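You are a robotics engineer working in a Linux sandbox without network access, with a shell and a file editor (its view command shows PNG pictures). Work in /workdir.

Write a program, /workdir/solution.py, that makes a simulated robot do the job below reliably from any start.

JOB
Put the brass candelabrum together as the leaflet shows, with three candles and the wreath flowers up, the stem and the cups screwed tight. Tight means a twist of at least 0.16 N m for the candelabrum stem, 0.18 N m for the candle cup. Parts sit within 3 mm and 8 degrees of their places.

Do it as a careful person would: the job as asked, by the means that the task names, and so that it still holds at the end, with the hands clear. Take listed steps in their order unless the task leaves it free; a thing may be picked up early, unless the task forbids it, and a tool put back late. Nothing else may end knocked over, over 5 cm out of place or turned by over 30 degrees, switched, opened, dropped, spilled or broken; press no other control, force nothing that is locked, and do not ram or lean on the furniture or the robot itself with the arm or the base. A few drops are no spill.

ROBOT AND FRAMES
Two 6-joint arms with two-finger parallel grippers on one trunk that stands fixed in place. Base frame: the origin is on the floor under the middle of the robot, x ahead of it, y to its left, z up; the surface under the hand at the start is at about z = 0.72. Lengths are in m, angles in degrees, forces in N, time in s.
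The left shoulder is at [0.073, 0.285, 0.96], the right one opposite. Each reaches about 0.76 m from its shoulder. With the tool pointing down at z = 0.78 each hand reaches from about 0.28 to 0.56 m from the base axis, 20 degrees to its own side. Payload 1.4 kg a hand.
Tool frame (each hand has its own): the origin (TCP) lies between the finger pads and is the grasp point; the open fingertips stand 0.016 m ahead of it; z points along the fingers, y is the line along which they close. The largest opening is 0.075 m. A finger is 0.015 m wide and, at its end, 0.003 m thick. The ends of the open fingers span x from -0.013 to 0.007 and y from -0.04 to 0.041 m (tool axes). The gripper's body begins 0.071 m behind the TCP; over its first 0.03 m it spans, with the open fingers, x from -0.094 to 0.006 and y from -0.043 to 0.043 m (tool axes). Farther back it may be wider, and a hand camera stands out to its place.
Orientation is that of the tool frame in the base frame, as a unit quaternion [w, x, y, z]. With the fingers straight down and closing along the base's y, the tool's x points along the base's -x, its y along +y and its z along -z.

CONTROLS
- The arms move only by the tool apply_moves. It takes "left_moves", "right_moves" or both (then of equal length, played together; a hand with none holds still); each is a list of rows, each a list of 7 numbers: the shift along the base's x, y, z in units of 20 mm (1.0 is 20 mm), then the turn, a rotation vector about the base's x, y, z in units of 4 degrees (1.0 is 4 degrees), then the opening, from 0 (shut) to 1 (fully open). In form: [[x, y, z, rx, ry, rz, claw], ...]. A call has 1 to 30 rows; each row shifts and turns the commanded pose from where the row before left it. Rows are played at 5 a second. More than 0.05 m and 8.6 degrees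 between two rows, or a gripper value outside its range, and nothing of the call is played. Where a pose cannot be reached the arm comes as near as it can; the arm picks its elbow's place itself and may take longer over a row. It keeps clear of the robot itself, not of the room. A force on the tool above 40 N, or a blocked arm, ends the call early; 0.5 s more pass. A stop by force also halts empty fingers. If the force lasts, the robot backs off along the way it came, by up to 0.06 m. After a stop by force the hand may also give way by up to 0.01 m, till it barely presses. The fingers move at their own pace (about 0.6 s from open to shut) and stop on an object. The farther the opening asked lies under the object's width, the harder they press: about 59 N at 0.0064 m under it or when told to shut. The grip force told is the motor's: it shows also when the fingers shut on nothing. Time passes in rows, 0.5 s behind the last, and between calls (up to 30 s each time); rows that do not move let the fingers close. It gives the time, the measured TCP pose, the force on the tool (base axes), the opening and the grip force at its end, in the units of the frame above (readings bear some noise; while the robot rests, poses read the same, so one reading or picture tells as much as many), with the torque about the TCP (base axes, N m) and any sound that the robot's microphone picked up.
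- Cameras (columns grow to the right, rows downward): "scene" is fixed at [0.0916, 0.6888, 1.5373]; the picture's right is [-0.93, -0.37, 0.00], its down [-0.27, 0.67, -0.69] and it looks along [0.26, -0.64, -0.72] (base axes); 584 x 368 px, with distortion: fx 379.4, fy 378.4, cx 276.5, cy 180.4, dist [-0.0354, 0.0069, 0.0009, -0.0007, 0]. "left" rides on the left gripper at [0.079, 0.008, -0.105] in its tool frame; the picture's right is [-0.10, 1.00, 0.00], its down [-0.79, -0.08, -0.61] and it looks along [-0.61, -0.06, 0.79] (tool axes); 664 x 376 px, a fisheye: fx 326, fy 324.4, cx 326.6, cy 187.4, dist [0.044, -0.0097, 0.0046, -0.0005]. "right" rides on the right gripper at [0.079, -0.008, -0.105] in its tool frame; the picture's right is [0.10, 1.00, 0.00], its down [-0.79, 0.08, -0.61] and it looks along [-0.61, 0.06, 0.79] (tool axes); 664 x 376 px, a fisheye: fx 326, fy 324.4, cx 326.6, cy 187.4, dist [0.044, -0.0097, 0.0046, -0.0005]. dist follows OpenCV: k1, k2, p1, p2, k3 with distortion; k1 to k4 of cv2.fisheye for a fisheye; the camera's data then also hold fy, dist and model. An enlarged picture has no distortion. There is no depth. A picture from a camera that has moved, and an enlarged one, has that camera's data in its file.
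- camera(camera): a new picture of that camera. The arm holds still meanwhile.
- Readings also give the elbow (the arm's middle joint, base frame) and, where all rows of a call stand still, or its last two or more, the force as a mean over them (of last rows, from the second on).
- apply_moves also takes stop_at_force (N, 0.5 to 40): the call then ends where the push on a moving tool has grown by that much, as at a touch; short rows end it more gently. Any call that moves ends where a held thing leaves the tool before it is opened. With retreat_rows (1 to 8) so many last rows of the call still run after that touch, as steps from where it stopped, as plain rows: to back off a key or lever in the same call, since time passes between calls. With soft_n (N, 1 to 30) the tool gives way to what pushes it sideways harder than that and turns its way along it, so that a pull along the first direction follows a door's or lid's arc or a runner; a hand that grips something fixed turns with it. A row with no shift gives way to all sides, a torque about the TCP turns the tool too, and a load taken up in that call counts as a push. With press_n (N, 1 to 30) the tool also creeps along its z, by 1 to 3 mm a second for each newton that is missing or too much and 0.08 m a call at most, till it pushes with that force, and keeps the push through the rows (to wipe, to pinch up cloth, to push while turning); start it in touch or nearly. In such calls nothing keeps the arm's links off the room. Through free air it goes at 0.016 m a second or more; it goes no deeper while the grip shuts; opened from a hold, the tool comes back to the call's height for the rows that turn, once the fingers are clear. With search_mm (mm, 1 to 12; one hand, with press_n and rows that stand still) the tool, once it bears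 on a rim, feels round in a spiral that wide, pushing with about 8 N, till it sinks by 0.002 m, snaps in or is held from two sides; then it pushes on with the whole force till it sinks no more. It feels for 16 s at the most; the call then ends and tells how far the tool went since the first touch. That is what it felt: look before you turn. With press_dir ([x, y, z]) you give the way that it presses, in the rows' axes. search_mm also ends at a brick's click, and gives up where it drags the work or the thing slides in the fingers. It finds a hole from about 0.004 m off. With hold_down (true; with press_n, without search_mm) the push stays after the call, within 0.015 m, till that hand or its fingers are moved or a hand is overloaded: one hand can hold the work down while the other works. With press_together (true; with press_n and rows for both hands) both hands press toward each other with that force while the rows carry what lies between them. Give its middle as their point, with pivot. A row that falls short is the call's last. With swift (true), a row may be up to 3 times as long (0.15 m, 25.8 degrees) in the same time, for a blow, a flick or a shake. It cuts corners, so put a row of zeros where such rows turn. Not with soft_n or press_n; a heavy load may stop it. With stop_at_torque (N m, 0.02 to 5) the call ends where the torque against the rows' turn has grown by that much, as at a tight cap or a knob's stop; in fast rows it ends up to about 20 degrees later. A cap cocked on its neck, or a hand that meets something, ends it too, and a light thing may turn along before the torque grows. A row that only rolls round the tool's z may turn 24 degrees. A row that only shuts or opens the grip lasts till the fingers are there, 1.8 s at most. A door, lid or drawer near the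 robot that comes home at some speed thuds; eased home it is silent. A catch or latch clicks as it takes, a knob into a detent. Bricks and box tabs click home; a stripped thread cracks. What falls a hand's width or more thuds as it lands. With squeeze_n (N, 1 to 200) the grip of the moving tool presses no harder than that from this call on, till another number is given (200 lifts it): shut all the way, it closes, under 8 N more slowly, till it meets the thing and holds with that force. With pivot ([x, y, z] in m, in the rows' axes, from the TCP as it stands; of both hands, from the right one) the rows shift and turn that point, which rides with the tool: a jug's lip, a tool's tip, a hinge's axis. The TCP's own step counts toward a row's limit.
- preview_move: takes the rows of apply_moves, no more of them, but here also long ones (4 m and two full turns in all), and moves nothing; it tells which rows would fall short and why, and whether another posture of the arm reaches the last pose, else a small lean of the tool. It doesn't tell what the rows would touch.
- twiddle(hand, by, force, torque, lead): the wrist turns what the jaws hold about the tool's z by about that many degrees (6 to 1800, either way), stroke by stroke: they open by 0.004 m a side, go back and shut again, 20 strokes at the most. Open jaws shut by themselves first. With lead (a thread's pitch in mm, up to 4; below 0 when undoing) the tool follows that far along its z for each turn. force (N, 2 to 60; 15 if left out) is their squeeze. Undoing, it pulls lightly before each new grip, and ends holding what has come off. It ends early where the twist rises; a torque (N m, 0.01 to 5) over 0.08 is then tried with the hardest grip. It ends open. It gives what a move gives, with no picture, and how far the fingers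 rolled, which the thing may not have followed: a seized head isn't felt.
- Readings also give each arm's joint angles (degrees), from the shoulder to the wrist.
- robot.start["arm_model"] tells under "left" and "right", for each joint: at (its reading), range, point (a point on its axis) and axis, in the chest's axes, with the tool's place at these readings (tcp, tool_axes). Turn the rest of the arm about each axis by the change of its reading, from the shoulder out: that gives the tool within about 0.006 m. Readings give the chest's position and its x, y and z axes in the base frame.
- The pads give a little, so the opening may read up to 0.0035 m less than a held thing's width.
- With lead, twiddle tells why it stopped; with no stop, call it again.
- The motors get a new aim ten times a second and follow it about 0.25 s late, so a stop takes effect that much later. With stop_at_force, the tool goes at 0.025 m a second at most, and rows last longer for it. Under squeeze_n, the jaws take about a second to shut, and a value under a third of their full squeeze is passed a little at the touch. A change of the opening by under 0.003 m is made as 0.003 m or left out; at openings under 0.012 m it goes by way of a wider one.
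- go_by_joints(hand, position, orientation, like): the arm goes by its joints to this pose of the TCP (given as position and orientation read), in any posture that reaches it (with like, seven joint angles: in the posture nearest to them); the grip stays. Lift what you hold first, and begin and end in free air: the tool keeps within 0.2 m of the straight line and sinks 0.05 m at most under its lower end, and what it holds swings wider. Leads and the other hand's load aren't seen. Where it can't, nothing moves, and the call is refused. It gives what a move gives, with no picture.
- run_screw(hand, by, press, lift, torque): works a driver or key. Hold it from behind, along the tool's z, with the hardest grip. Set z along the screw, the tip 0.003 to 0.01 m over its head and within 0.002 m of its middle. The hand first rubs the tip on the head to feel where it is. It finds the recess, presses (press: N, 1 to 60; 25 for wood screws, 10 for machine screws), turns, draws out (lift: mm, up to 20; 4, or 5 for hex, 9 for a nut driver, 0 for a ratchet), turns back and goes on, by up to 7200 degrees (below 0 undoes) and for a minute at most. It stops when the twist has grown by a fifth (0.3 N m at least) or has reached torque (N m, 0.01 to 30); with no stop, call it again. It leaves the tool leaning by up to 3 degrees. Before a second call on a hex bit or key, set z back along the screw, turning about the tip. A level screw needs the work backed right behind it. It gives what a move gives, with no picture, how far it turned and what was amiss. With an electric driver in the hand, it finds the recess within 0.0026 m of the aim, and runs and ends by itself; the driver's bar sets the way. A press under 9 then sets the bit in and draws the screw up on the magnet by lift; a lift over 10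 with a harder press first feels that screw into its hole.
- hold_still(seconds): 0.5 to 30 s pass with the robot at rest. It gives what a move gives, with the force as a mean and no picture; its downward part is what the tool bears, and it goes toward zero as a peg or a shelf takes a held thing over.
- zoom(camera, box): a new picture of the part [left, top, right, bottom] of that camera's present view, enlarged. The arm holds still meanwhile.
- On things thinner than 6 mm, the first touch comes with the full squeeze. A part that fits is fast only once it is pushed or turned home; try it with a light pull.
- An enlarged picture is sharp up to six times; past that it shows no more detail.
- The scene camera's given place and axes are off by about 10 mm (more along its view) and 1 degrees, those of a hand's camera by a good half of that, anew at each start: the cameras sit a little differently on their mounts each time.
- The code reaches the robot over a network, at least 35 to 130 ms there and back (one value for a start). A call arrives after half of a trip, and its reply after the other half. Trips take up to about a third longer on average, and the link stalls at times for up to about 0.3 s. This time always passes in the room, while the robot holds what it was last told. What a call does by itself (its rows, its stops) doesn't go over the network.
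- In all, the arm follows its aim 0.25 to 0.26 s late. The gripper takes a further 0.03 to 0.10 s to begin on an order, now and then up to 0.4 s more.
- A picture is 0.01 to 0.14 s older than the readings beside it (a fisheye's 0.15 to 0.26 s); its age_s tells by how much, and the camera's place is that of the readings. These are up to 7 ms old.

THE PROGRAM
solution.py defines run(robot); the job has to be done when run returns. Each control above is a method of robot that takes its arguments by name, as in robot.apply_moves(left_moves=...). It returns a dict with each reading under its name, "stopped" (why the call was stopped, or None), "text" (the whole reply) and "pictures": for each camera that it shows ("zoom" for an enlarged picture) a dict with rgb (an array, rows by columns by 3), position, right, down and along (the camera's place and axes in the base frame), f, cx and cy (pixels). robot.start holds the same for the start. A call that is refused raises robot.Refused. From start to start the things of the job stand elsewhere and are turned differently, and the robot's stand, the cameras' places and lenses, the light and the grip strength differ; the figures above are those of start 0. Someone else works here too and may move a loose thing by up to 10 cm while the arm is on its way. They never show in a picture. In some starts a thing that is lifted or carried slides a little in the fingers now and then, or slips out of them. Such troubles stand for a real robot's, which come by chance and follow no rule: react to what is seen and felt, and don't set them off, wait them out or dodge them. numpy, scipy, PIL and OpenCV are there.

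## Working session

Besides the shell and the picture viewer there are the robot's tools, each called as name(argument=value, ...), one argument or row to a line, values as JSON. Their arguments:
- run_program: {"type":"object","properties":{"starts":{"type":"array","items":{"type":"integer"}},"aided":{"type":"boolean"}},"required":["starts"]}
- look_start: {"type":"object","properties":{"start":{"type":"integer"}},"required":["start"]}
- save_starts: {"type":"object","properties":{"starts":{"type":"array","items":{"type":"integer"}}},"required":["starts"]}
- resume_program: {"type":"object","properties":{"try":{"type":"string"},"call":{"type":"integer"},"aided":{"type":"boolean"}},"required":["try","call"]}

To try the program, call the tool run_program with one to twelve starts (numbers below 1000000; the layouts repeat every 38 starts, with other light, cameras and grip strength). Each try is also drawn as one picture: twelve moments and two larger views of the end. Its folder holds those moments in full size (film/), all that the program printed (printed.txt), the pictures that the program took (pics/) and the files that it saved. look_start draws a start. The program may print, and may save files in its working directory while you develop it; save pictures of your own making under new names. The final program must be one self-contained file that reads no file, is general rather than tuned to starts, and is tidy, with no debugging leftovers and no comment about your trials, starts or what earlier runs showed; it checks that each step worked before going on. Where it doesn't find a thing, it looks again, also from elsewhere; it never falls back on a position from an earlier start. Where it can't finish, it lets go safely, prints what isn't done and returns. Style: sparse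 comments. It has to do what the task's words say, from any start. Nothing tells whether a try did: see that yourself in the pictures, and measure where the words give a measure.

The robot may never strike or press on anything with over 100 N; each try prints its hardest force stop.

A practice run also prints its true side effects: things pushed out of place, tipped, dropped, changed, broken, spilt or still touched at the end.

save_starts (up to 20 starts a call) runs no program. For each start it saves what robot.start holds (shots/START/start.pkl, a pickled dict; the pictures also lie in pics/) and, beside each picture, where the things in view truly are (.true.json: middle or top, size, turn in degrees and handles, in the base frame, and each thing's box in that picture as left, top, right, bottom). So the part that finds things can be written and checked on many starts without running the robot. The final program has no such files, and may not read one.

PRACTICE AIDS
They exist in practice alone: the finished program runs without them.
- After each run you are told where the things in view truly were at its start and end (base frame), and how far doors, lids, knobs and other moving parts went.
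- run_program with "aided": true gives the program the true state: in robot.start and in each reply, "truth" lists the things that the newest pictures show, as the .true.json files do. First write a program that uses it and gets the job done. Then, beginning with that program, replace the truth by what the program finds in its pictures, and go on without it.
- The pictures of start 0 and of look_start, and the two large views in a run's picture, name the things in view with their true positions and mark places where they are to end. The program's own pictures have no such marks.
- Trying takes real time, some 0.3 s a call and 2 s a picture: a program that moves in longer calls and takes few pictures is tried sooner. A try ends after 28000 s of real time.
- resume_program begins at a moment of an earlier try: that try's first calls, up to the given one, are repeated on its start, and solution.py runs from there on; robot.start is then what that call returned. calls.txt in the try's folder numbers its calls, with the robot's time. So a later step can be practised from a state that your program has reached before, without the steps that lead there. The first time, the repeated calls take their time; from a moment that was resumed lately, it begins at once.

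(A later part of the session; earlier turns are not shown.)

```bash
cd /workdir && cat src/d_plan.py src/f_hands.py
```

```text
# ---------------------------------------------------------------- keeping clear

Solid = collections.namedtuple("Solid", "centre rot half round")


def box(centre, half, rot=np.eye(3)):
    return Solid(np.array(centre, float), rot, np.array(half, float), False)


def drum(a, b, radius):
    return Solid((a + b) / 2, swing(Z, (b - a) * np.sign((b - a)[2] + 1e-9)), np.array([radius, radius, norm(b - a) / 2]), True)


BULK = {
    "foot": [(62, 0, 7), (34, 7, 13), (25, 13, 18), (16, 18, 24), (4, 24, 36)],
    "stem": [(14.5, 0, 50), (13, 50, 75), (4, 75, 104)],
    "cup": [(11, 0, 9), (14.8, 9, 36)],
    "pan": [(26.7, 0, 11)],
    "candle": [(11, 0, 109), (2, 109, 117)],
    "wreath": [(60, 0, 21)],
    "cross": [(13, 0, 20)],
}
FRAME = [box((0, 0, 0.84), (0.162, 0.42, 0.052)), drum(np.array([-0.04, 0, 0.89]), np.array([-0.04, 0, 1.7]), 0.05)]


def solids_of(part):
    solids = [drum(part.at(a * MM), part.at(b * MM), r * MM) for r, a, b in BULK[part.kind]]
    if part.kind == "wreath":
        solids = [drum(p, p + 0.021 * part.axis, 0.016) for p in ring(part.p, part.axis, 0.046, 14)]
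    if part.kind == "cross":
        solids += [box(part.at(0.003), np.array([40, 7, 13]) * MM, part.rot), box(part.at(-0.026), np.array([93, 7, 16]) * MM, part.rot)]
        for end in (part.p + s * SPAN * part.rot[:, 0] for s in (1, -1)):
            solids += [drum(end + a * MM * part.axis, end + b * MM * part.axis, r * MM) for r, a, b in [(12, -19, -4), (4, -4, 8)]]
    return solids


def distance(points, solids, cap=0.03):
    """From each point to the nearest solid, up to the cap."""
    flat = points.reshape(-1, 3)
    out = np.full(len(flat), cap)
    columns = np.ascontiguousarray(flat.T, np.float32)
    low, high = columns.min(1), columns.max(1)
    for s in solids:
        reach = np.abs(s.rot) @ s.half + cap
        if (s.centre - reach > high).any() or (s.centre + reach < low).any():
            continue
        near = np.flatnonzero(np.abs(columns[1] - np.float32(s.centre[1])) < reach[1])
        for k in (0, 2):
            near = near[np.abs(columns[k, near] - s.centre[k]) < reach[k]]
        d = np.abs((flat[near] - s.centre) @ s.rot)
        d = np.c_[np.hypot(d[:, 0], d[:, 1]), d[:, 2]] - s.half[1:] if s.round else d - s.half
        out[near] = np.minimum(out[near], norm(np.maximum(d, 0)) + np.minimum(d.max(1), 0))
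    return out.reshape(points.shape[:-1])


def finger_skin():
    depth, back, thick = np.array([(-70, -95, 26), (-52, -95, 22), (-47, -66, 19), (-38, -47, 16), (-15, -25, 7), (0, -14, 5), (15, -4, 3)]).T
    points = []
    for z in (15, 7, -1, -10, -20, -30, -39, -47, -52, -68):
        x0 = np.interp(z, depth, back)
        xs = np.linspace(x0, 8, int((8 - x0) / (8 - z / 6)) + 2)
        points += [(x, y, z, 1 + (15 - z) / 20) for x in xs for y in (0, np.interp(z, depth, thick))]
    return np.array(points) * MM


def palm_skin():
    points = [*CAMERA_BODY, *CAMERA_BODY[::2] * [1, 0, 1]]
    for piece in PALM:
        low, high = piece.min(0), piece.max(0)
        grid = np.array(list(itertools.product(*[np.linspace(a, b, int((b - a) / 0.03) + 2) for a, b in zip(low, high)])))
        points += list(grid[(np.isclose(grid, low) | np.isclose(grid, high)).any(1)])
    return np.c_[points, np.full(len(points), 0.006)]


FINGER_SKIN, PALM_SKIN = finger_skin(), palm_skin()


def hand_skin(gap, held=None):
    """Points on the hand, and on a part given in the tool's frame, each with the room it needs."""
    finger = FINGER_SKIN + [0, gap / 2, 0, 0]
    skin = [finger, finger * [1, -1, 1, 1], PALM_SKIN]
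    if held is not None:
        points = np.vstack([piece[::max(len(piece) // 12, 1)] for piece in held.pieces()])
        skin.append(np.c_[points, np.zeros(len(points))])
    return np.vstack(skin)


def links(arm, q):
    """Middle points along the arm's links, and their radii."""
    p, rot, points, axes = arm.chain.frames(q)
    wrist = p - rot @ [0.044, 0, 0.1663]
    fore = points[..., 3, :] - points[..., 2, :]
    knee = points[..., 2, :] + 0.2 * fore + 0.05 * unit(np.cross(fore, axes[..., 2, :]))
    return np.stack([points[..., 1, :], points[..., 2, :], knee, points[..., 3, :], wrist], -2), [0.05, 0.05, 0.046, 0.044]


def arm_solids(arm, q=None, grown=0.008):
    q = arm.q if q is None else q
    p, rot = arm.chain.pose(q)
    joints, radii = links(arm, q)
    solids = [drum(a - r * 0.7 * unit(b - a), b + r * 0.7 * unit(b - a), r + grown) for a, b, r in zip(joints, joints[1:], radii)]
    for piece in finger_pieces(arm.gap) + PALM + [CAMERA_BODY]:
        solids.append(box(p + rot @ (piece.min(0) + piece.max(0)) / 2, np.ptp(piece, axis=0) / 2 + grown, rot))
    return solids


def clearance(arm, q, solids, skin, table=True):
    """How much room each posture leaves between the arm and the solids; the fingertips may ignore the table."""
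    q = np.asarray(q)
    p, rot = arm.chain.pose(q)
    solids = [*solids, *FRAME]
    points = p[..., None, :] + skin[:, :3] @ np.swapaxes(rot, -1, -2)
    above = points[..., 2] - TABLE + (0 if table else skin[:, 3] < 0.0025)
    hand = (np.minimum(distance(points, solids), above) - skin[:, 3]).min(-1)
    joints, _ = links(arm, q)
    beads = np.concatenate([np.linspace(joints[..., k, :], joints[..., k + 1, :], n, axis=-2) for k, n in [(1, 2), (2, 7), (3, 3)]], -2)
    return np.minimum(hand, np.minimum(distance(beads, solids, 0.08), beads[..., 2] - TABLE).min(-1) - 0.05)


def strain(q, room):
    """How awkward postures are."""
    return 0.3 * norm((q - EASY) * [0.5, 0.5, 0.7, 0.5, 0.9, 0.6]) + np.clip(1 - room / (14 * DEG), 0, 2) ** 2


EASY = np.array([15, 25, 95, 55, 90, 0]) * DEG


def route(arm, goal, solids, skin, room=0.018):
    """Waypoints to a posture that keep clear of the solids, or None."""
    rng = np.random.default_rng(0)
    ends = np.array([arm.q, goal])
    least = np.minimum(clearance(arm, ends, solids, skin) - 0.002, room)
    p, rot = arm.chain.pose(ends)
    shifts = np.r_[[Z * h for h in (0.04, 0.09, 0.16, 0.24)], rng.normal([-0.04, 0, 0.1], 0.06, (16, 3))]
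    lifted, reach = arm.solve(p[:, None] + shifts, np.broadcast_to(rot[:, None], (2, len(shifts), 3, 3)))
    between = ends[0] + rng.random((40, 1)) * (ends[1] - ends[0]) + rng.normal([0, -0.35, -0.1, 0, 0, 0], 0.3, (40, 6))
    spare = np.vstack([lifted[reach > 2 * DEG], np.clip(between, LOW + 5 * DEG, HIGH - 5 * DEG), PARK])
    nodes = np.vstack([ends, spare[clearance(arm, spare, solids, skin) > room]])
    at = arm.chain.pose(nodes)[0]
    cost = norm(at[:, None] - at) + 0.1 * norm(nodes[:, None] - nodes) + 0.05
    checked = set()
    for _ in range(150):
        length, before = sparse.csgraph.dijkstra(np.where(np.isinf(cost), 0, cost), indices=0, return_predecessors=True)
        if np.isinf(length[1]):
            break
        chain = [1]
        while chain[-1]:
            chain.append(before[chain[-1]])
        for i, j in set(zip(chain, chain[1:])) - checked:
            path = np.linspace(nodes[i], nodes[j], int(cost[i, j] / 0.018) + 2)
            away = norm(arm.chain.pose(path)[0][:, None] - p)
            if (clearance(arm, path, solids, skin) < np.minimum((least + 0.25 * away).min(1), room)).any():
                cost[i, j] = cost[j, i] = np.inf
                break
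            checked.add((i, j))
        else:
            return nodes[chain[-2::-1]]
    return route(arm, goal, solids, skin, room / 2) if room > 0.006 else None


def viewpoints(arm, target, solids, skin, bearings, elevations, far=(0.17, 0.3), n=2500):
    """Postures from which the hand's camera sees the target, with the directions it looks in."""
    rng = np.random.default_rng(1)
    bearing, elevation, away = rng.uniform(*bearings, n), rng.uniform(*elevations, n), rng.uniform(*far, n)
    along = heading(bearing) * np.cos(elevation)[:, None] - Z * np.sin(elevation)[:, None]
    own = unit(np.c_[rng.uniform(-0.3, 0.3, n), rng.uniform(-0.38, -0.24, n), np.ones(n)])
    rot = turn(along * rng.uniform(-np.pi, np.pi, (n, 1))) @ swing(own, along) @ arm.eye_rot.T
    q, room = arm.solve(target - along * away[:, None] - rot @ arm.eye, rot)
    cost = strain(q, room) + 4 * away
    k = np.flatnonzero(room > 3 * DEG)
    k = k[np.argsort(cost[k])[:250]]
    if len(k):
        k = k[clearance(arm, q[k], solids, skin) > 0.016]
    return q[k], along[k], cost[k]


def in_sight(eyes, points, solids):
    """The share of the points that each eye sees past the solids."""
    toward = eyes[:, None] - points
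    beads = points[:, None] + toward[:, :, None] * np.linspace(0.05, 0.9, 24)[:, None] ** 1.3
    return (distance(beads, solids, 0.004).min(-1) > 0.001).mean(1)


def rate(arm, p, rot, solids, skin, extra=0.0, rise=0.04, most=240):
    """The cost of each tool pose that is to be reached from above: infinite where it can't be."""
    q, room = arm.solve(p, rot)
    above, room_above = arm.solve(p + Z * rise, rot)
    room = np.minimum(room, room_above)
    first = np.where(room > 2 * DEG, strain(q, room) + extra, np.inf)
    order = np.argsort(first)[:np.isfinite(first).sum()]
    cost = np.full(len(q), np.inf)
    for start in range(0, len(order), most):
        k = order[start:start + most]
        free = clearance(arm, q[k], solids, skin)
        k = k[free > -0.001]
        if len(k):
            free = np.minimum(clearance(arm, q[k], solids, skin, table=False), clearance(arm, above[k], solids, skin) + 0.004)
            cost[k] = np.where(free > -0.001, first[k] + 0.7 * np.clip(1 - free / 0.007, 0, 2) ** 2, np.inf)
        if np.isfinite(cost).sum() > most / 6:
            break
    return cost


# ---------------------------------------------------------------- handling

Grip = collections.namedtuple("Grip", "height width force mass")
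GRIPS = {
    "foot": Grip(0.0395, 0.008, 60, 0.85), "stem": Grip(0.036, 0.029, 60, 0.25), "wreath": Grip(0.012, 0.026, 6, 0.02),
    "cross": Grip(0.013, 0.026, 60, 0.2), "pan": Grip(0.012, 0.053, 20, 0.04), "cup": Grip(0.021, 0.027, 40, 0.06),
    "candle": Grip(0.08, 0.022, 18, 0.04),
}
WREATH_WALL = 0.046
YAWS = np.arange(-180, 180, 10) * DEG
Plan = collections.namedtuple("Plan", "cost arm hold goal")


class Lost(Trouble):
    """A part is not where it was thought to be."""


def lying(yaw):
    along = heading(np.asarray(yaw, float))
    return np.stack([Z + 0 * along, np.cross(along, Z), along], -1)


def opening_for(kind):
    return GRIPS[kind].width + (0.012 if kind == "wreath" else 0.02)


def grasps(part):
    """Tool poses that grip a part across its axis, and what speaks against each."""
    frame = part.rot
    if part.kind != "cross" and part.axis[2] < 0.98:
        frame = np.c_[unit(Z - part.axis * part.axis[2]), unit(np.cross(part.axis, Z)), part.axis]
    flat = abs(part.axis[2]) < 0.5
    spins = np.array([0, np.pi]) if part.kind == "cross" else YAWS
    spin, tilt = (a.ravel() for a in np.meshgrid(spins, np.arange(-150, 151, 5 if flat or part.kind == "cross" else 10) * DEG))
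    rot = frame @ downward(spin, tilt)
    keep = (rot[:, 2, 2] < -np.cos(61 * DEG)) & (np.abs(rot[:, 2, 1]) < np.sin(24 * DEG))
    rot, tilt = rot[keep], tilt[keep]
    p = np.tile(part.at(GRIPS[part.kind].height), (len(rot), 1))
    if part.kind == "wreath":
        p, rot, tilt = np.vstack([p + s * WREATH_WALL * rot[:, :, 1] for s in (1, -1)]), np.vstack([rot, rot]), np.r_[tilt, tilt]
    tips = hand_skin(opening_for(part.kind))
    lift = np.maximum(TABLE + 0.0005 - p[:, 2] - (rot[:, 2] @ tips[tips[:, 2] > 0, :3].T).min(1), 0)
    against = 2.5 * np.abs(rot[:, 2, 1]) + 30 * lift + (0 if flat else 0.3 * np.abs(tilt))
    return p + np.outer(lift, Z), rot, np.where(lift < 0.009, against, np.inf)


def tool_for(hold, p, rot):
    """The tool poses that bring a held part to the given poses."""
    tool = rot @ hold.rot.T
    return p - tool @ hold.p, tool


class Hands:
    """Both arms, with what is known of the things around them."""

    def __init__(self, robot):
        self.arms = left, right = Arm(robot, "left"), Arm(robot, "right")
        left.other, right.other = right, left
        self.parts, self.fixtures = [], []

    def solids(self, arm, skip=(), other=None):
        parts = [solid for part in self.parts if part not in (*skip, arm.part) for solid in solids_of(part)]
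        return self.fixtures + parts + arm_solids(arm.other, other)

    def travel(self, arm, goal, rest=1):
        if np.abs(goal - arm.q).max() < 2 * DEG:
            return
        stops = route(arm, goal, self.solids(arm), hand_skin(arm.gap, arm.hold))
        if stops is None:
            raise Trouble(f"the {arm.hand} arm finds no clear way")
        pace = 0.6 if arm.load > 0.5 else 1.0
        path = np.vstack([arm.sweep(b, a, pace) for a, b in zip([arm.q, *stops], stops)])
        stopped = arm.follow(path, rest=rest)
        if stopped:
            raise Trouble(f"the {arm.hand} arm was stopped: {stopped}")

    def park(self, arm):
        self.travel(arm, PARK, rest=0)

    def watch(self, arm, points, bearings=(-np.pi, np.pi), elevations=(35 * DEG, 75 * DEG), skip=(), prefer=None, far=(0.17, 0.32)):
        """Brings a hand's camera to where it sees the points; returns the direction it looks in, or None."""
        q, along, cost = viewpoints(arm, points.mean(0), self.solids(arm), hand_skin(arm.gap, arm.hold), bearings, elevations, far)
        if not len(q):
            return None
        p, rot = arm.chain.pose(q)
        cost = cost + 3 * (1 - in_sight(p + rot @ arm.eye, points, self.solids(arm, skip))) + 0.05 * norm(q - arm.q)
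        for k in np.argsort(cost + (prefer(along) if prefer else 0))[:3]:
            if route(arm, q[k], self.solids(arm), hand_skin(arm.gap, arm.hold)) is not None:
                self.travel(arm, q[k], rest=2)
                return along[k]
        return None

    def plan(self, part, p, rot, extra=0.0, arms=None, rise=0.04):
        """The cheapest way to grip a part and bring it to one of the given poses, or None."""
        plans = []
        for arm in arms or self.arms:
            tool_p, tool_rot, against = grasps(part)
            skin = hand_skin(opening_for(part.kind))
            cost = rate(arm, tool_p, tool_rot, self.solids(arm, other=PARK), skin, against)
            holds = {}
            for k in np.argsort(cost)[:np.isfinite(cost).sum()]:
                hold = part.within(tool_p[k], tool_rot[k])
                holds.setdefault((*np.round(hold.axis * 30), round(hold.p[1] / 0.04)), (cost[k], hold))
            if not holds:
                continue
            holds = list(holds.values())
            tools = [tool_for(hold, p, rot) for _, hold in holds]
            before = np.concatenate([np.broadcast_to(c + extra, len(p)) for c, _ in holds])
            cost = rate(arm, *(np.concatenate(a) for a in zip(*tools)), self.solids(arm, [part], PARK), skin, before, rise)
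            k, j = divmod(cost.argmin(), len(p))
            if np.isfinite(cost.min()):
                plans.append(Plan(cost.min(), arm, holds[k][1], Part(part.kind, p[j], rot[j])))
        return min(plans, key=lambda plan: plan.cost, default=None)

    def pick(self, arm, part, hold):
        grip = GRIPS[part.kind]
        self.park(arm.other)
        arm.grip(opening_for(part.kind))
        p, rot = tool_for(hold, part.p, part.rot)
        top = max(piece[:, 2].max() for piece in part.pieces())
        for rise in (np.clip(top + 0.026 - p[2], 0.04, 0.07), 0.04):
            q, room = arm.solve(p + Z * rise, rot)
            if room > DEG and clearance(arm, q, self.solids(arm), hand_skin(arm.gap)) > 0.002:
                break
        self.travel(arm, q, rest=2)
        before = part.copy()
        self.refine(part, [arm.zoom(part.middle, SIZES[part.kind] + 0.015)])
        if norm(part.middle - before.middle) > 0.006 or angle(part.axis, before.axis) > 10 * DEG:
            return False
        p, rot = tool_for(hold, part.p, part.rot)
        if arm.move(p, rot, step=0.012, rest=1, free=False):
            raise Trouble(f"the hand met something on its way to the {part.kind}")
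        if norm(arm.p - p) > 0.0025:
            arm.move(p, rot, rest=1, free=False)
        log("pick", part.kind, arm.hand, (arm.p - p) * 1e3, "tilt", np.round(angle(hold.axis, -Z) / DEG), hold.p)
        if norm(arm.p - p) < 0.006:
            arm.grip(0, grip.force)
            arm.wait(3)
        log("  gap", arm.gap, arm.grip_force)
        if abs(arm.gap - grip.width) < (0.012 if part.kind == "wreath" else 0.004):
            seen = part.within(*arm.pose)
            spin = swing(seen.axis, seen.axis * [1, 0, 1])
            centre = seen.at(grip.height) * [1, 0, 1] + Y * hold.at(grip.height)[1]
            arm.part, arm.hold = part, Part(part.kind, centre - spin @ seen.axis * grip.height, spin @ seen.rot)
            arm.load = grip.mass
        else:
            arm.grip(opening_for(part.kind))
        arm.move(p + Z * (0.04 + 0.015 * arm.load), rot, step=0.01, rest=1)
        if not self.holds(arm):
            raise Lost(f"the {part.kind} did not come along")
        return True

    def holds(self, arm):
        if arm.part and arm.gap < GRIPS[arm.part.kind].width * 0.5:
            arm.part, arm.hold, arm.load = None, None, 0.0
        return arm.part is not None

    def bring(self, arm, goal, rise):
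        """Carries the held part to above its goal."""
        q, room = arm.solve(*tool_for(arm.hold, goal.p + Z * rise, goal.rot))
        if room < 0:
            raise Trouble(f"the {arm.hand} arm can't bring the {goal.kind} to its place")
        self.travel(arm, q)
        if not self.holds(arm):
            raise Lost(f"the {goal.kind} slipped out on the way")

    def let_go(self, arm):
        part, arm.part, arm.hold, arm.load = arm.part, None, None, 0.0
        arm.resync() if False else None
        arm.grip(max(opening_for(part.kind), arm.gap + 0.008))
        self.withdraw(arm)

    def withdraw(self, arm):
        """Takes the open hand away from what is between its fingers."""
        p, rot = arm.pose
        ways = []
        for way in (Z, unit(Z - rot[:, 2]), -rot[:, 2]):
            for far in (0.045, 0.025):
                path = arm.line(p + way * far, rot, 0.012)
                if path is not None:
                    free = np.minimum(clearance(arm, path, self.solids(arm), hand_skin(arm.gap)), 0.012)
                    ways.append((-free.mean() - 0.1 * far, len(ways), path))
        if ways:
            arm.follow(min(ways)[2])

    def set_down(self, arm, goal):
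        self.bring(arm, goal, 0.035)
        arm.move(*tool_for(arm.hold, goal.p + Z * 0.006, goal.rot), step=0.01)
        arm.move(*tool_for(arm.hold, goal.p - Z * (0.002 + 0.012 * arm.load), goal.rot), step=0.004, rest=1, free=False)
        part = arm.part
        part.p[2] = goal.p[2]
        self.let_go(arm)
        part.rot = swing(part.axis, part.axis * [1, 1, 0] if abs(goal.axis[2]) < 0.5 else Z) @ part.rot

    def refine(self, part, views):
        """Corrects the pose of a part that is at rest."""
        trial = part.copy()
        near = [other for other in self.parts if other is not part and norm(other.p - part.p) < 0.2]
        yaw = 0.3 if part.kind == "cross" or part.axis[2] < 0.98 else 1e-3
        (score, _), = fit([trial], views, [[0.01, 0.01, 4e-4, 0.004, 0.004, yaw]], near)
        log("  refine", part.kind, round(score, 2), (trial.middle - part.middle) * 1e3)
        if score < 0.4:
            raise Lost(f"the {part.kind} is not where it was")
        part.p, part.rot = trial.p, trial.rot


SIZES = {"foot": 0.062, "stem": 0.055, "wreath": 0.06, "cross": 0.1, "pan": 0.028, "cup": 0.024, "candle": 0.056}
```

```bash
cd /workdir && cat src/g_job.py dev/jkit.py dev/e10.py dev/devkit.py dev/build.py dev/last.py dev/lib.py dev/lay.py
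```

```text
# ---------------------------------------------------------------- the job

PITCH = 0.00125
CROSS_HEIGHT = 0.099
STUD_FEET = {0: 0.02, 1: -0.004, -1: -0.004}
ON_STUD = {"pan": 0.0, "cup": 0.002, "candle": 0.014}
SLIDE = {"stem": 0.008, "wreath": 0.006, "cross": 0.029, "pan": 0.009, "cup": 0.004, "candle": 0.022}
THREAD = {"stem": 0.004, "cup": 0.004}
KNOBS = {"stem": (0.076, 0.026), "cup": (0.034, 0.0296)}


class Job(Hands):
    def __init__(self, robot):
        super().__init__(robot)
        self.foot = None
        self.mounted = {}

    def seat(self, kind, stud=0):
        """Where a part belongs, in the frame of the foot, whose x runs along the cross arm."""
        if kind in ON_STUD:
            return X * SPAN * stud + Z * (CROSS_HEIGHT + STUD_FEET[stud] + ON_STUD[kind])
        return Z * {"stem": 0.024, "wreath": 0.006, "cross": CROSS_HEIGHT}[kind]

    def place_of(self, kind, stud=0):
        return self.foot.p + self.foot.rot @ self.seat(kind, stud)

    def line_up(self):
        for (kind, stud), part in self.mounted.items():
            part.p, part.rot = self.place_of(kind, stud), self.foot.rot

    def built(self):
        """The brass that has been put together, as one part."""
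        shape = [piece + self.seat(*key) for key in self.mounted if key[0] != "wreath" for piece in SHAPES[key[0]]]
        return Part("foot", self.foot.p, self.foot.rot, SHAPES["foot"] + shape)

    def measure(self, views, part, spread):
        """Finds a part and the candelabrum in the same pictures."""
        built, seen = self.built(), part.copy()
        others = [other for other in self.parts if other not in (part, self.foot, *self.mounted.values()) or other.kind == "wreath" and other is not part]
        yaw = 0.08 if ("cross", 0) in self.mounted else 1e-3
        (score, _), (base, _) = fit([seen, built], views, [spread, [0.004, 0.004, 0.001, 0.005, 0.005, yaw]], others)
        log("  measure", part.kind, round(score, 2), round(base, 2), (seen.middle - part.middle) * 1e3, np.round(turn_of(seen.rot @ part.rot.T) / DEG, 1),
            "base", (built.p - self.foot.p) * 1e3, np.round(turn_of(built.rot @ self.foot.rot.T) / DEG, 1))
        if base < 0.35:
            raise Lost("the candelabrum is not where it was")
        self.foot.p, self.foot.rot = built.p, built.rot
        self.line_up()
        return seen, score

    def second_view(self, arm, target, radius):
        """Sets the other hand's camera to look across the jaws at a point."""
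        points = np.vstack([ring(target + Z * h, Z, 0.016, 4) for h in (-0.012, 0.004)])
        jaws = arm.rot[:, 1]
        skip = [arm.part, self.foot, *self.mounted.values()]
        self.watch(arm.other, points, elevations=(8 * DEG, 45 * DEG), skip=skip, prefer=lambda along: 2.5 * (1 - np.abs(along @ jaws)))

    def aim_held(self, arm, p, axis=Z):
        part = arm.part
        return tool_for(arm.hold, p, swing(part.axis, axis) @ part.rot)

    def insert(self, arm, kind, stud):
        """Lowers the held part onto its stud or into its cup."""
        part = arm.part
        depth = SLIDE[kind] + (0.003 if kind == "pan" and stud else 0)

        def mouth():
            return self.place_of(kind, stud) + Z * (depth + THREAD.get(kind, 0))

        arm.move(*self.aim_held(arm, mouth() + Z * 0.008), step=0.01, rest=1)
        self.second_view(arm, mouth(), 0)
        for attempt in range(9):
            if attempt % 3 == 0:
                views = [keep(hand.zoom(mouth() + Z * part.height / 4, max(SIZES[kind], 0.045) + 0.005), "insert") for hand in self.arms]
                seen, score = self.measure(views, part, [0.004] * 3 + [0.08] * 3)
                if score > 0.35:
                    arm.hold = seen.within(*arm.pose)
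                    part.place(arm.hold, *arm.pose)
            arm.move(*self.aim_held(arm, mouth() + Z * 0.004), step=0.004, rest=1)
            for _ in range(4):
                miss = mouth() + Z * 0.004 - part.p
                if norm(miss[:2]) < 0.0007 or not arm.nudge(part.p, miss):
                    break
            log("  hover", (part.p - mouth()) * 1e3)
            arm.move(*self.aim_held(arm, mouth() - Z * min(depth + 0.002, 0.006)), step=0.003, rest=1, free=False)
            log("  first", (part.p - mouth()) * 1e3, arm.force)
            if part.p[2] < mouth()[2] - 0.002:
                arm.move(*self.aim_held(arm, mouth() - Z * (depth + 0.004)), step=0.004, rest=2, free=False)
                log("  down", (part.p - mouth()) * 1e3, arm.force, depth)
                return
            arm.move(*self.aim_held(arm, mouth() + Z * 0.008), step=0.005, rest=1)
        raise Trouble(f"the {kind} does not go on")

    def goals(self, kind, stud):
        rot = turn(np.outer(YAWS, Z))
        return np.tile(self.place_of(kind, stud) + Z * THREAD.get(kind, 0), (len(rot), 1)), rot

    def spots(self, part, radius):
        """Free places on the table, with how free each is."""
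        grid = self.cloth
        room = distance(grid + Z * 0.006, self.fixtures + [s for other in self.parts if other is not part for s in solids_of(other)], radius + 0.04)
        return grid[room > radius], room[room > radius] - radius

    def restage(self, part, p, rot):
        """A plan to lay a part down where it can be gripped so as to bring it to one of the poses."""
        rng = np.random.default_rng(2)
        spots, free = self.spots(part, SIZES[part.kind] + 0.008)
        flat = part.axis[2] < 0.5
        sample_part = Part(part.kind, Z * (TABLE + (part.shape[0][:, :2].max() if False else REST[part.kind] if flat else 0)), lying(0) if flat else np.eye(3))
        tool_p, tool_rot, against = grasps(sample_part)
        found = []
        for arm in self.arms:
            skin, solids = hand_skin(opening_for(part.kind)), self.solids(arm, [part], PARK)
            usable = [k for k in np.flatnonzero(np.isfinite(against) & (np.abs(tool_rot[:, 2, 1]) < 0.01)) if flat or abs(tool_rot[k, 1, 1] - 1) < 1e-3]
            holds = [sample_part.within(tool_p[k], tool_rot[k]) for k in usable]
            after = np.array([rate(arm, *tool_for(hold, p, rot), solids, skin).min() for hold in holds]) + against[usable]
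            for k in np.flatnonzero(np.isfinite(after)):
                pick, yaw = rng.integers(len(spots), size=500), rng.uniform(-np.pi, np.pi, 500)
                rots = turn(np.outer(yaw, Z)) @ sample_part.rot
                places = spots[pick] + (sample_part.p[2] - TABLE) * Z - flat * rots[:, :, 2] * part.height / 2
                extra = after[k] + 0.5 * np.clip(1 - free[pick] / 0.03, 0, 1) ** 2
                cost = rate(arm, *tool_for(holds[k], places, rots), solids, skin + [0, 0, 0, 0.003] * (skin[:, 3:] > 0.0025), extra, most=60)
                found += [(cost[j], places[j], rots[j]) for j in np.flatnonzero(np.isfinite(cost))]
        if not found:
            return None
        cost, places, rots = (np.array(a) for a in zip(*sorted(found, key=lambda f: f[0])[:300]))
        if flat:
            part.rot = lying(np.arctan2(part.axis[1], part.axis[0]))
        return self.plan(part, places, rots, 1.5 * cost)

    def fetch(self, kind, stud):
        """Picks up a loose part of a kind; returns the arm and the pose it is to be brought to."""
        for _ in range(5):
            p, rot = self.goals(kind, stud)
            loose = [part for part in self.parts if part.kind == kind and part not in self.mounted.values()]
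            plans = [(self.plan(part, p, rot, self.extra(kind), rise=0.03), part) for part in loose]
            plans = [pair for pair in plans if pair[0]]
            if plans:
                plan, part = min(plans, key=lambda pair: pair[0].cost)
                log("plan", kind, stud, round(plan.cost, 2), plan.arm.hand)
                if self.pick(plan.arm, part, plan.hold):
                    return plan.arm, plan.goal
                continue
            for part in loose:
                plan = self.restage(part, p, rot)
                if plan:
                    log("restage", kind, round(plan.cost, 2), plan.arm.hand, plan.goal.p, plan.goal.axis)
                    if self.pick(plan.arm, part, plan.hold):
                        self.set_down(plan.arm, plan.goal)
                    break
            else:
                raise Trouble(f"neither hand can bring a {kind} to its place")
        raise Trouble(f"the {kind} could not be picked up")

    def extra(self, kind):
        if kind != "cross":
            return 0.0
        ends = [self.place_of("cup") + s * SPAN * heading(YAWS) for s in (1, -1)]
        return sum(np.minimum(*(self.screwing_cost(arm, end) for arm in self.arms)) for end in ends)

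    def screwing_cost(self, arm, p):
        """How ill places suit an arm for turning a part from above."""
        rot = downward(YAWS)
        p = (p + Z * 0.035)[:, None] + 0 * rot[:, 0]
        q, room = arm.solve(p, np.broadcast_to(rot, p.shape + (3,)))
        good = (room > 5 * DEG) & (p[..., 0] - 0.125 * np.maximum(np.cos(YAWS), 0.8 * -np.cos(YAWS)) > 0.13)
        return np.clip(3 - good.sum(1) / 6, 0, 3) ** 2 + 3 * norm(p[:, 0, :2] - arm.chain.points[0, :2] - 0) * 0 + 0.5 * (arm.side > 0)

    def screw(self, kind, stud):
        part = self.mounted[kind, stud]
        height, width = KNOBS[kind]
        gap = width + 0.014
        choices = []
        for arm in self.arms:
            p = np.tile(self.place_of(kind, stud) + Z * height, (72, 1))
            yaws = arm.side * -arm.chain.solve(p[0], downward(0))[0][0] + np.arange(-180, 180, 5) * DEG
            ok = np.isfinite(rate(arm, p, downward(yaws), self.solids(arm, [part], PARK), hand_skin(gap) + [0, 0, 0, 0.003], rise=0.035))
            runs, count = ndimage.label(ok)
            for k in range(1, count + 1):
                span = yaws[runs == k]
                trim = max(np.ptp(span) - 190 * DEG, 0) / 2
                choices.append((np.ptp(span), arm.side, arm, span[-1] - trim, span[0] + trim))
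        if not choices or max(choices)[0] < 40 * DEG:
            raise Trouble(f"neither hand can turn the {kind}")
        _, _, arm, first, last = max(choices)
        log("screw", kind, arm.hand, first / DEG, last / DEG)
        self.park(arm.other)
        arm.grip(gap)
        self.travel(arm, arm.solve(self.place_of(kind, stud) + Z * (height + 0.035), downward(first))[0], rest=2)
        turned = 0.0

        def roll(start, end, step, press=0.0, **options):
            yaws = np.linspace(start, end, int(abs(end - start) / step) + 2)[1:]
            lift = THREAD[kind] - np.minimum(turned / (2 * np.pi) * PITCH, THREAD[kind]) - press
            path, _ = arm.solve(np.tile(self.place_of(kind, stud) + Z * (height + lift), (len(yaws), 1)), downward(yaws))
            stopped = arm.follow(path, **options)
            return stopped, end + wrap(np.arctan2(-arm.rot[1, 0], -arm.rot[0, 0]) - end - np.pi / 2 * np.sign(start - end)) + np.pi / 2 * np.sign(start - end)

        arm.move(self.place_of(kind, stud) + Z * (height + THREAD[kind]), downward(first), step=0.012, rest=1)
        while turned < 6 * 2 * np.pi:
            arm.grip(0, 20)
            arm.wait(2)
            stopped, yaw = roll(first, last, 7 * DEG, free=False, stop_at_torque=0.1)
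            turned += first - yaw
            log("  stroke", bool(stopped), round(turned / DEG), arm.gap, arm.torque, arm.force, (arm.p - self.place_of(kind, stud) - Z * height) * 1e3)
            if stopped:
                if yaw - last < 38 * DEG:
                    arm.grip(gap)
                    _, yaw = roll(yaw, min(first, last + 70 * DEG), 7 * DEG)
                arm.grip(0, 50)
                press = 0.005 if stud else 0.02
                roll(yaw, yaw - DEG, 0.3 * DEG, press, free=False)
                start = yaw
                stopped, yaw = roll(start - DEG, start - 36 * DEG, 1.25 * DEG, press, free=False, stop_at_torque=0.33)
                turned += start - yaw
                log("  tighten", stopped, round((start - yaw) / DEG), arm.gap, arm.torque, arm.force)
                if stopped:
                    break
                roll(yaw, yaw, DEG, free=False)
            arm.grip(gap)
            roll(yaw, first, 7 * DEG)
        arm.grip(gap)
        self.withdraw(arm)

    def install(self, kind, stud=0):
        arm, goal = self.fetch(kind, stud)
        part = arm.part
        self.bring(arm, goal, 0.02 + SLIDE[kind] + (0.125 if kind == "wreath" else 0))
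        self.insert(arm, kind, stud)
        if kind == "cross":
            self.foot.rot = swing(part.axis, self.foot.axis) @ part.rot
        self.mounted[kind, stud] = part
        self.let_go(arm)
        self.line_up()
        part.p = part.p + Z * THREAD.get(kind, 0)
        keep(arm.other.zoom(part.middle, SIZES[kind] + 0.02), "placed")
        if kind in THREAD:
            self.screw(kind, stud)
        self.line_up()


REST = {"stem": 0.0145, "cup": 0.0142, "candle": 0.011}
STEPS = [("stem", 0), ("wreath", 0), ("cross", 0)] + [(kind, stud) for kind in ON_STUD for stud in (1, -1, 0)]
def dump(job,n):
    pickle.dump(dict(parts=[(p.kind,p.p,p.rot) for p in job.parts],mounted={k:job.parts.index(p) for k,p in job.mounted.items()},foot=job.parts.index(job.foot),fixtures=[tuple(s) for s in job.fixtures],cloth=job.cloth,
      arms=[(a.aim,a.play,a.opening,a.zero,a.eye,a.eye_rot) for a in job.arms]),open(f'state_{n}.pkl','wb'))
def restore(job,robot,path):
    d=pickle.load(open(path,'rb'));job.parts=[Part(*p) for p in d['parts']];job.mounted={k:job.parts[i] for k,i in d['mounted'].items()};job.foot=job.parts[d['foot']]
    job.fixtures=[Solid(*s) for s in d['fixtures']];job.cloth=d['cloth']
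    for a,s in zip(job.arms,d['arms']): a.aim,a.play,a.opening,a.zero,a.eye,a.eye_rot=s;a.read(robot.start)
class Counted:
    def __init__(s,robot,n=0): s.r,s.n,s.start,s.Refused=robot,n,robot.start,robot.Refused
    def __getattr__(s,k):
        def f(**a):
            r=getattr(s.r,k)(**a);s.n+=1;return r
        return f
def tell(job,names):
    seen={}
    for c in('left','right'):
        for t in job.arms[0].robot.camera(camera=c).get('truth',[]):
            if any(n in t['name'] for n in names) and norm(np.array(t['centre'][:2])-job.foot.p[:2])<.12: seen[t['name'],tuple(t['centre'])]=t
    for t in seen.values(): log('   TRUE',t['name'],t['centre'],'yaw',t['yaw'],'tilt',t['tilt'],t['foot_top_z'])
def run(robot):
    robot=Counted(robot,20);x=X_(robot.r);x.load('foot');robot.n+=2
    job=Job(robot);job.parts=x.parts;job.fixtures=x.fixed;job.foot=x.one('foot');job.foot.p[2]=.7195;job.foot.rot=np.eye(3)
    for a,b in zip(job.arms,(x.L,x.R)): a.aim,a.play,a.opening,a.zero,a.eye,a.eye_rot=b.aim,b.play,b.opening,b.zero,b.eye,b.eye_rot
    job.cloth=np.array([[a,b,TABLE] for a in np.arange(.22,.53,.01) for b in np.arange(-.44,.44,.01)])
    for i,(kind,stud) in enumerate(STEPS[:4]):
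        job.install(kind,stud);tell(job,[kind,'foot']);dump(job,i);log('== done',i,kind,stud,'call',robot.n)
import sys, pickle, os
np.set_printoptions(precision=4, suppress=True, linewidth=150)
LOGF = open("log.txt", "w", buffering=1)
VIEWF = open("views.pkl", "wb")
def log(*w): print(*w, file=LOGF)
def keep(v, tag=""):
    d = {k: x for k, x in v.__dict__.items() if not k.startswith('_')}; d['tag'] = tag
    pickle.dump(d, VIEWF); VIEWF.flush(); return v
def save_cal(arms, name):
    pickle.dump({h: (a.zero, a.eye, a.eye_rot) for h, a in arms.items()}, open(f"/workdir/dev/cal_{name}.pkl", "wb"))
def load_cal(arms, name):
    for h, c in pickle.load(open(f"/workdir/dev/cal_{name}.pkl", "rb")).items():
        arms[h].zero, arms[h].eye, arms[h].eye_rot = c
def truth(robot, name=None):
    return [t for t in robot.camera(camera="scene")["truth"] if name is None or name in t["name"]]
import sys,glob
src=''.join(open(f).read() for f in sorted(glob.glob('/workdir/src/*.py')))
if len(sys.argv)>1:
    src+='\n\n'+open('/workdir/dev/devkit.py').read()
    for f in sys.argv[1:]:
        if f!='dev': src+='\n\n'+open(f).read()
open('/workdir/solution.py','w').write(src)
compile(src,'solution.py','exec')
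exec(open('/workdir/dev/lib.py').read())
d=sorted(glob.glob('/workdir/runs/*'))[-1];r=os.path.basename(d)[:3];print(d,open(d+'/calls.txt').read().splitlines()[-1])
print('\n'.join(l[:400] for l in open(d+'/log.txt').read().splitlines()))
V=views(r);print([v.tag for v in V])
if V: show([v.rgb for v in V[-int(sys.argv[1]) if len(sys.argv)>1 else -8:]],4,400)
import glob,pickle,sys,os
for _f in sorted(glob.glob('/workdir/src/*.py')): exec(compile(open(_f).read(),_f,'exec'),globals())
np.set_printoptions(precision=4,suppress=True,linewidth=150)
def rundir(r): return sorted(glob.glob(f'/workdir/runs/{r}*'))[-1]
def views(r,name='views'):
    out=[]
    with open(rundir(r)+f'/{name}.pkl','rb') as f:
        while True:
            try: d=pickle.load(f)
            except EOFError: break
            v=View.__new__(View);v.__dict__.update(d);out.append(v)
    return out
def poly(im,uv,col=(255,0,255),k=1):
    cv2.polylines(im,[np.round(((uv+.5)*k-.5)*16).astype(np.int32)],False,col,1,cv2.LINE_AA,4)
def dots(im,uv,col=(255,0,255),k=1):
    for u in np.reshape(uv,(-1,2)):
        u=np.round((u+.5)*k-.5).astype(int)
        if 0<=u[0]<im.shape[1] and 0<=u[1]<im.shape[0]: im[u[1],u[0]]=col
def show(ims,cols=2,w=None,out='/workdir/pics/s.png'):
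    ims=[np.dstack([i]*3) if i.ndim==2 else i for i in ims]
    W=w or max(i.shape[1] for i in ims)
    ims=[cv2.resize(i,(W,int(i.shape[0]*W/i.shape[1])),interpolation=cv2.INTER_AREA if W<i.shape[1] else cv2.INTER_CUBIC) for i in ims]
    rows=[]
    for k in range(0,len(ims),cols):
        r=ims[k:k+cols];H=max(i.shape[0] for i in r)
        r=np.hstack([np.pad(i,((0,H-i.shape[0]),(0,0),(0,0))) for i in r]);rows.append(np.pad(r,((0,0),(0,W*cols-r.shape[1]),(0,0))))
    cv2.imwrite(out,np.vstack(rows)[...,::-1])
def rect(v,o,u,w,ur,wr,s,grid=5,gamma=1):
    """plane o+a*u+b*w, ranges in mm, s px/mm"""
    a,b=np.meshgrid(np.arange(ur[0],ur[1],1/s),np.arange(wr[1],wr[0],-1/s))
    im=sample(v.rgb,v.project(np.array(o)+MM*(a[...,None]*np.array(u)+b[...,None]*np.array(w))))
    im=(255*(im/255.)**gamma).astype(np.uint8);g=im.copy()
    for k in range(-400,400,grid):
        x=int(round((k-ur[0])*s));y=int(round((wr[1]-k)*s))
        cv2.line(g,(x,0),(x,im.shape[0]),(0,255,255));cv2.line(g,(0,y),(im.shape[1],y),(0,255,255))
    im=cv2.addWeighted(im,.72,g,.28,0)
    for k in range(-400,400,2*grid):
        cv2.putText(im,str(k),(int((k-ur[0])*s)-6,10),0,.35,(255,0,255));cv2.putText(im,str(k),(0,int((wr[1]-k)*s)+4),0,.35,(255,0,255))
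    return im
def overlay(v,parts,k=1,fitted=True):
    im=cv2.resize(v.rgb,None,fx=k,fy=k,interpolation=cv2.INTER_CUBIC) if k!=1 else v.rgb.copy()
    p,r=v.p,v.rot
    if fitted and hasattr(v,'fitted'): v.p,v.rot=v.fitted
    for part in parts:
        P,uv,nn=outline(v,part.pieces(),pitch=3/k);b=blocked(v.p,P,v.hands,.0012)
        dots(im,uv[~b],(255,0,255),k);dots(im,uv[b],(0,255,255),k)
    v.p,v.rot=p,r
    return im
def rehand(V):
    for v in V:
        if not hasattr(v,'hands'): v.hands=hand_pieces(v.tcp,v.tool,v.gap,True)
    return V
import json,pickle,numpy as np
def truth(s):
    out=[]
    for c in ['scene','left','right']:
        for t in json.load(open(f'/workdir/shots/{s}/pics/000_{c}.true.json'))['things']:
            if not any(o['name']==t['name'] and np.allclose(o['centre'],t['centre'],atol=2e-3) for o in out): out.append(t)
    return out
if __name__=='__main__':
  for s in range(40):
    T=truth(s)
    d=pickle.load(open(f'/workdir/shots/{s}/start.pkl','rb'))
    print('==',s,'scene',d['pictures']['scene']['position'],d['pictures']['scene']['rgb'].shape,round(d['pictures']['scene']['f']), 'L',d['left_position'],'R',d['right_position'])
    if s<6:
      for t in sorted(T,key=lambda t:t['name']):
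        print('   ',t['name'],t['centre'],t['size'],t['yaw'],t['tilt'],t['foot_top_z'],{k:v for k,v in t.items() if k not in ('name','centre','size','yaw','tilt','foot_top_z','box')})
```

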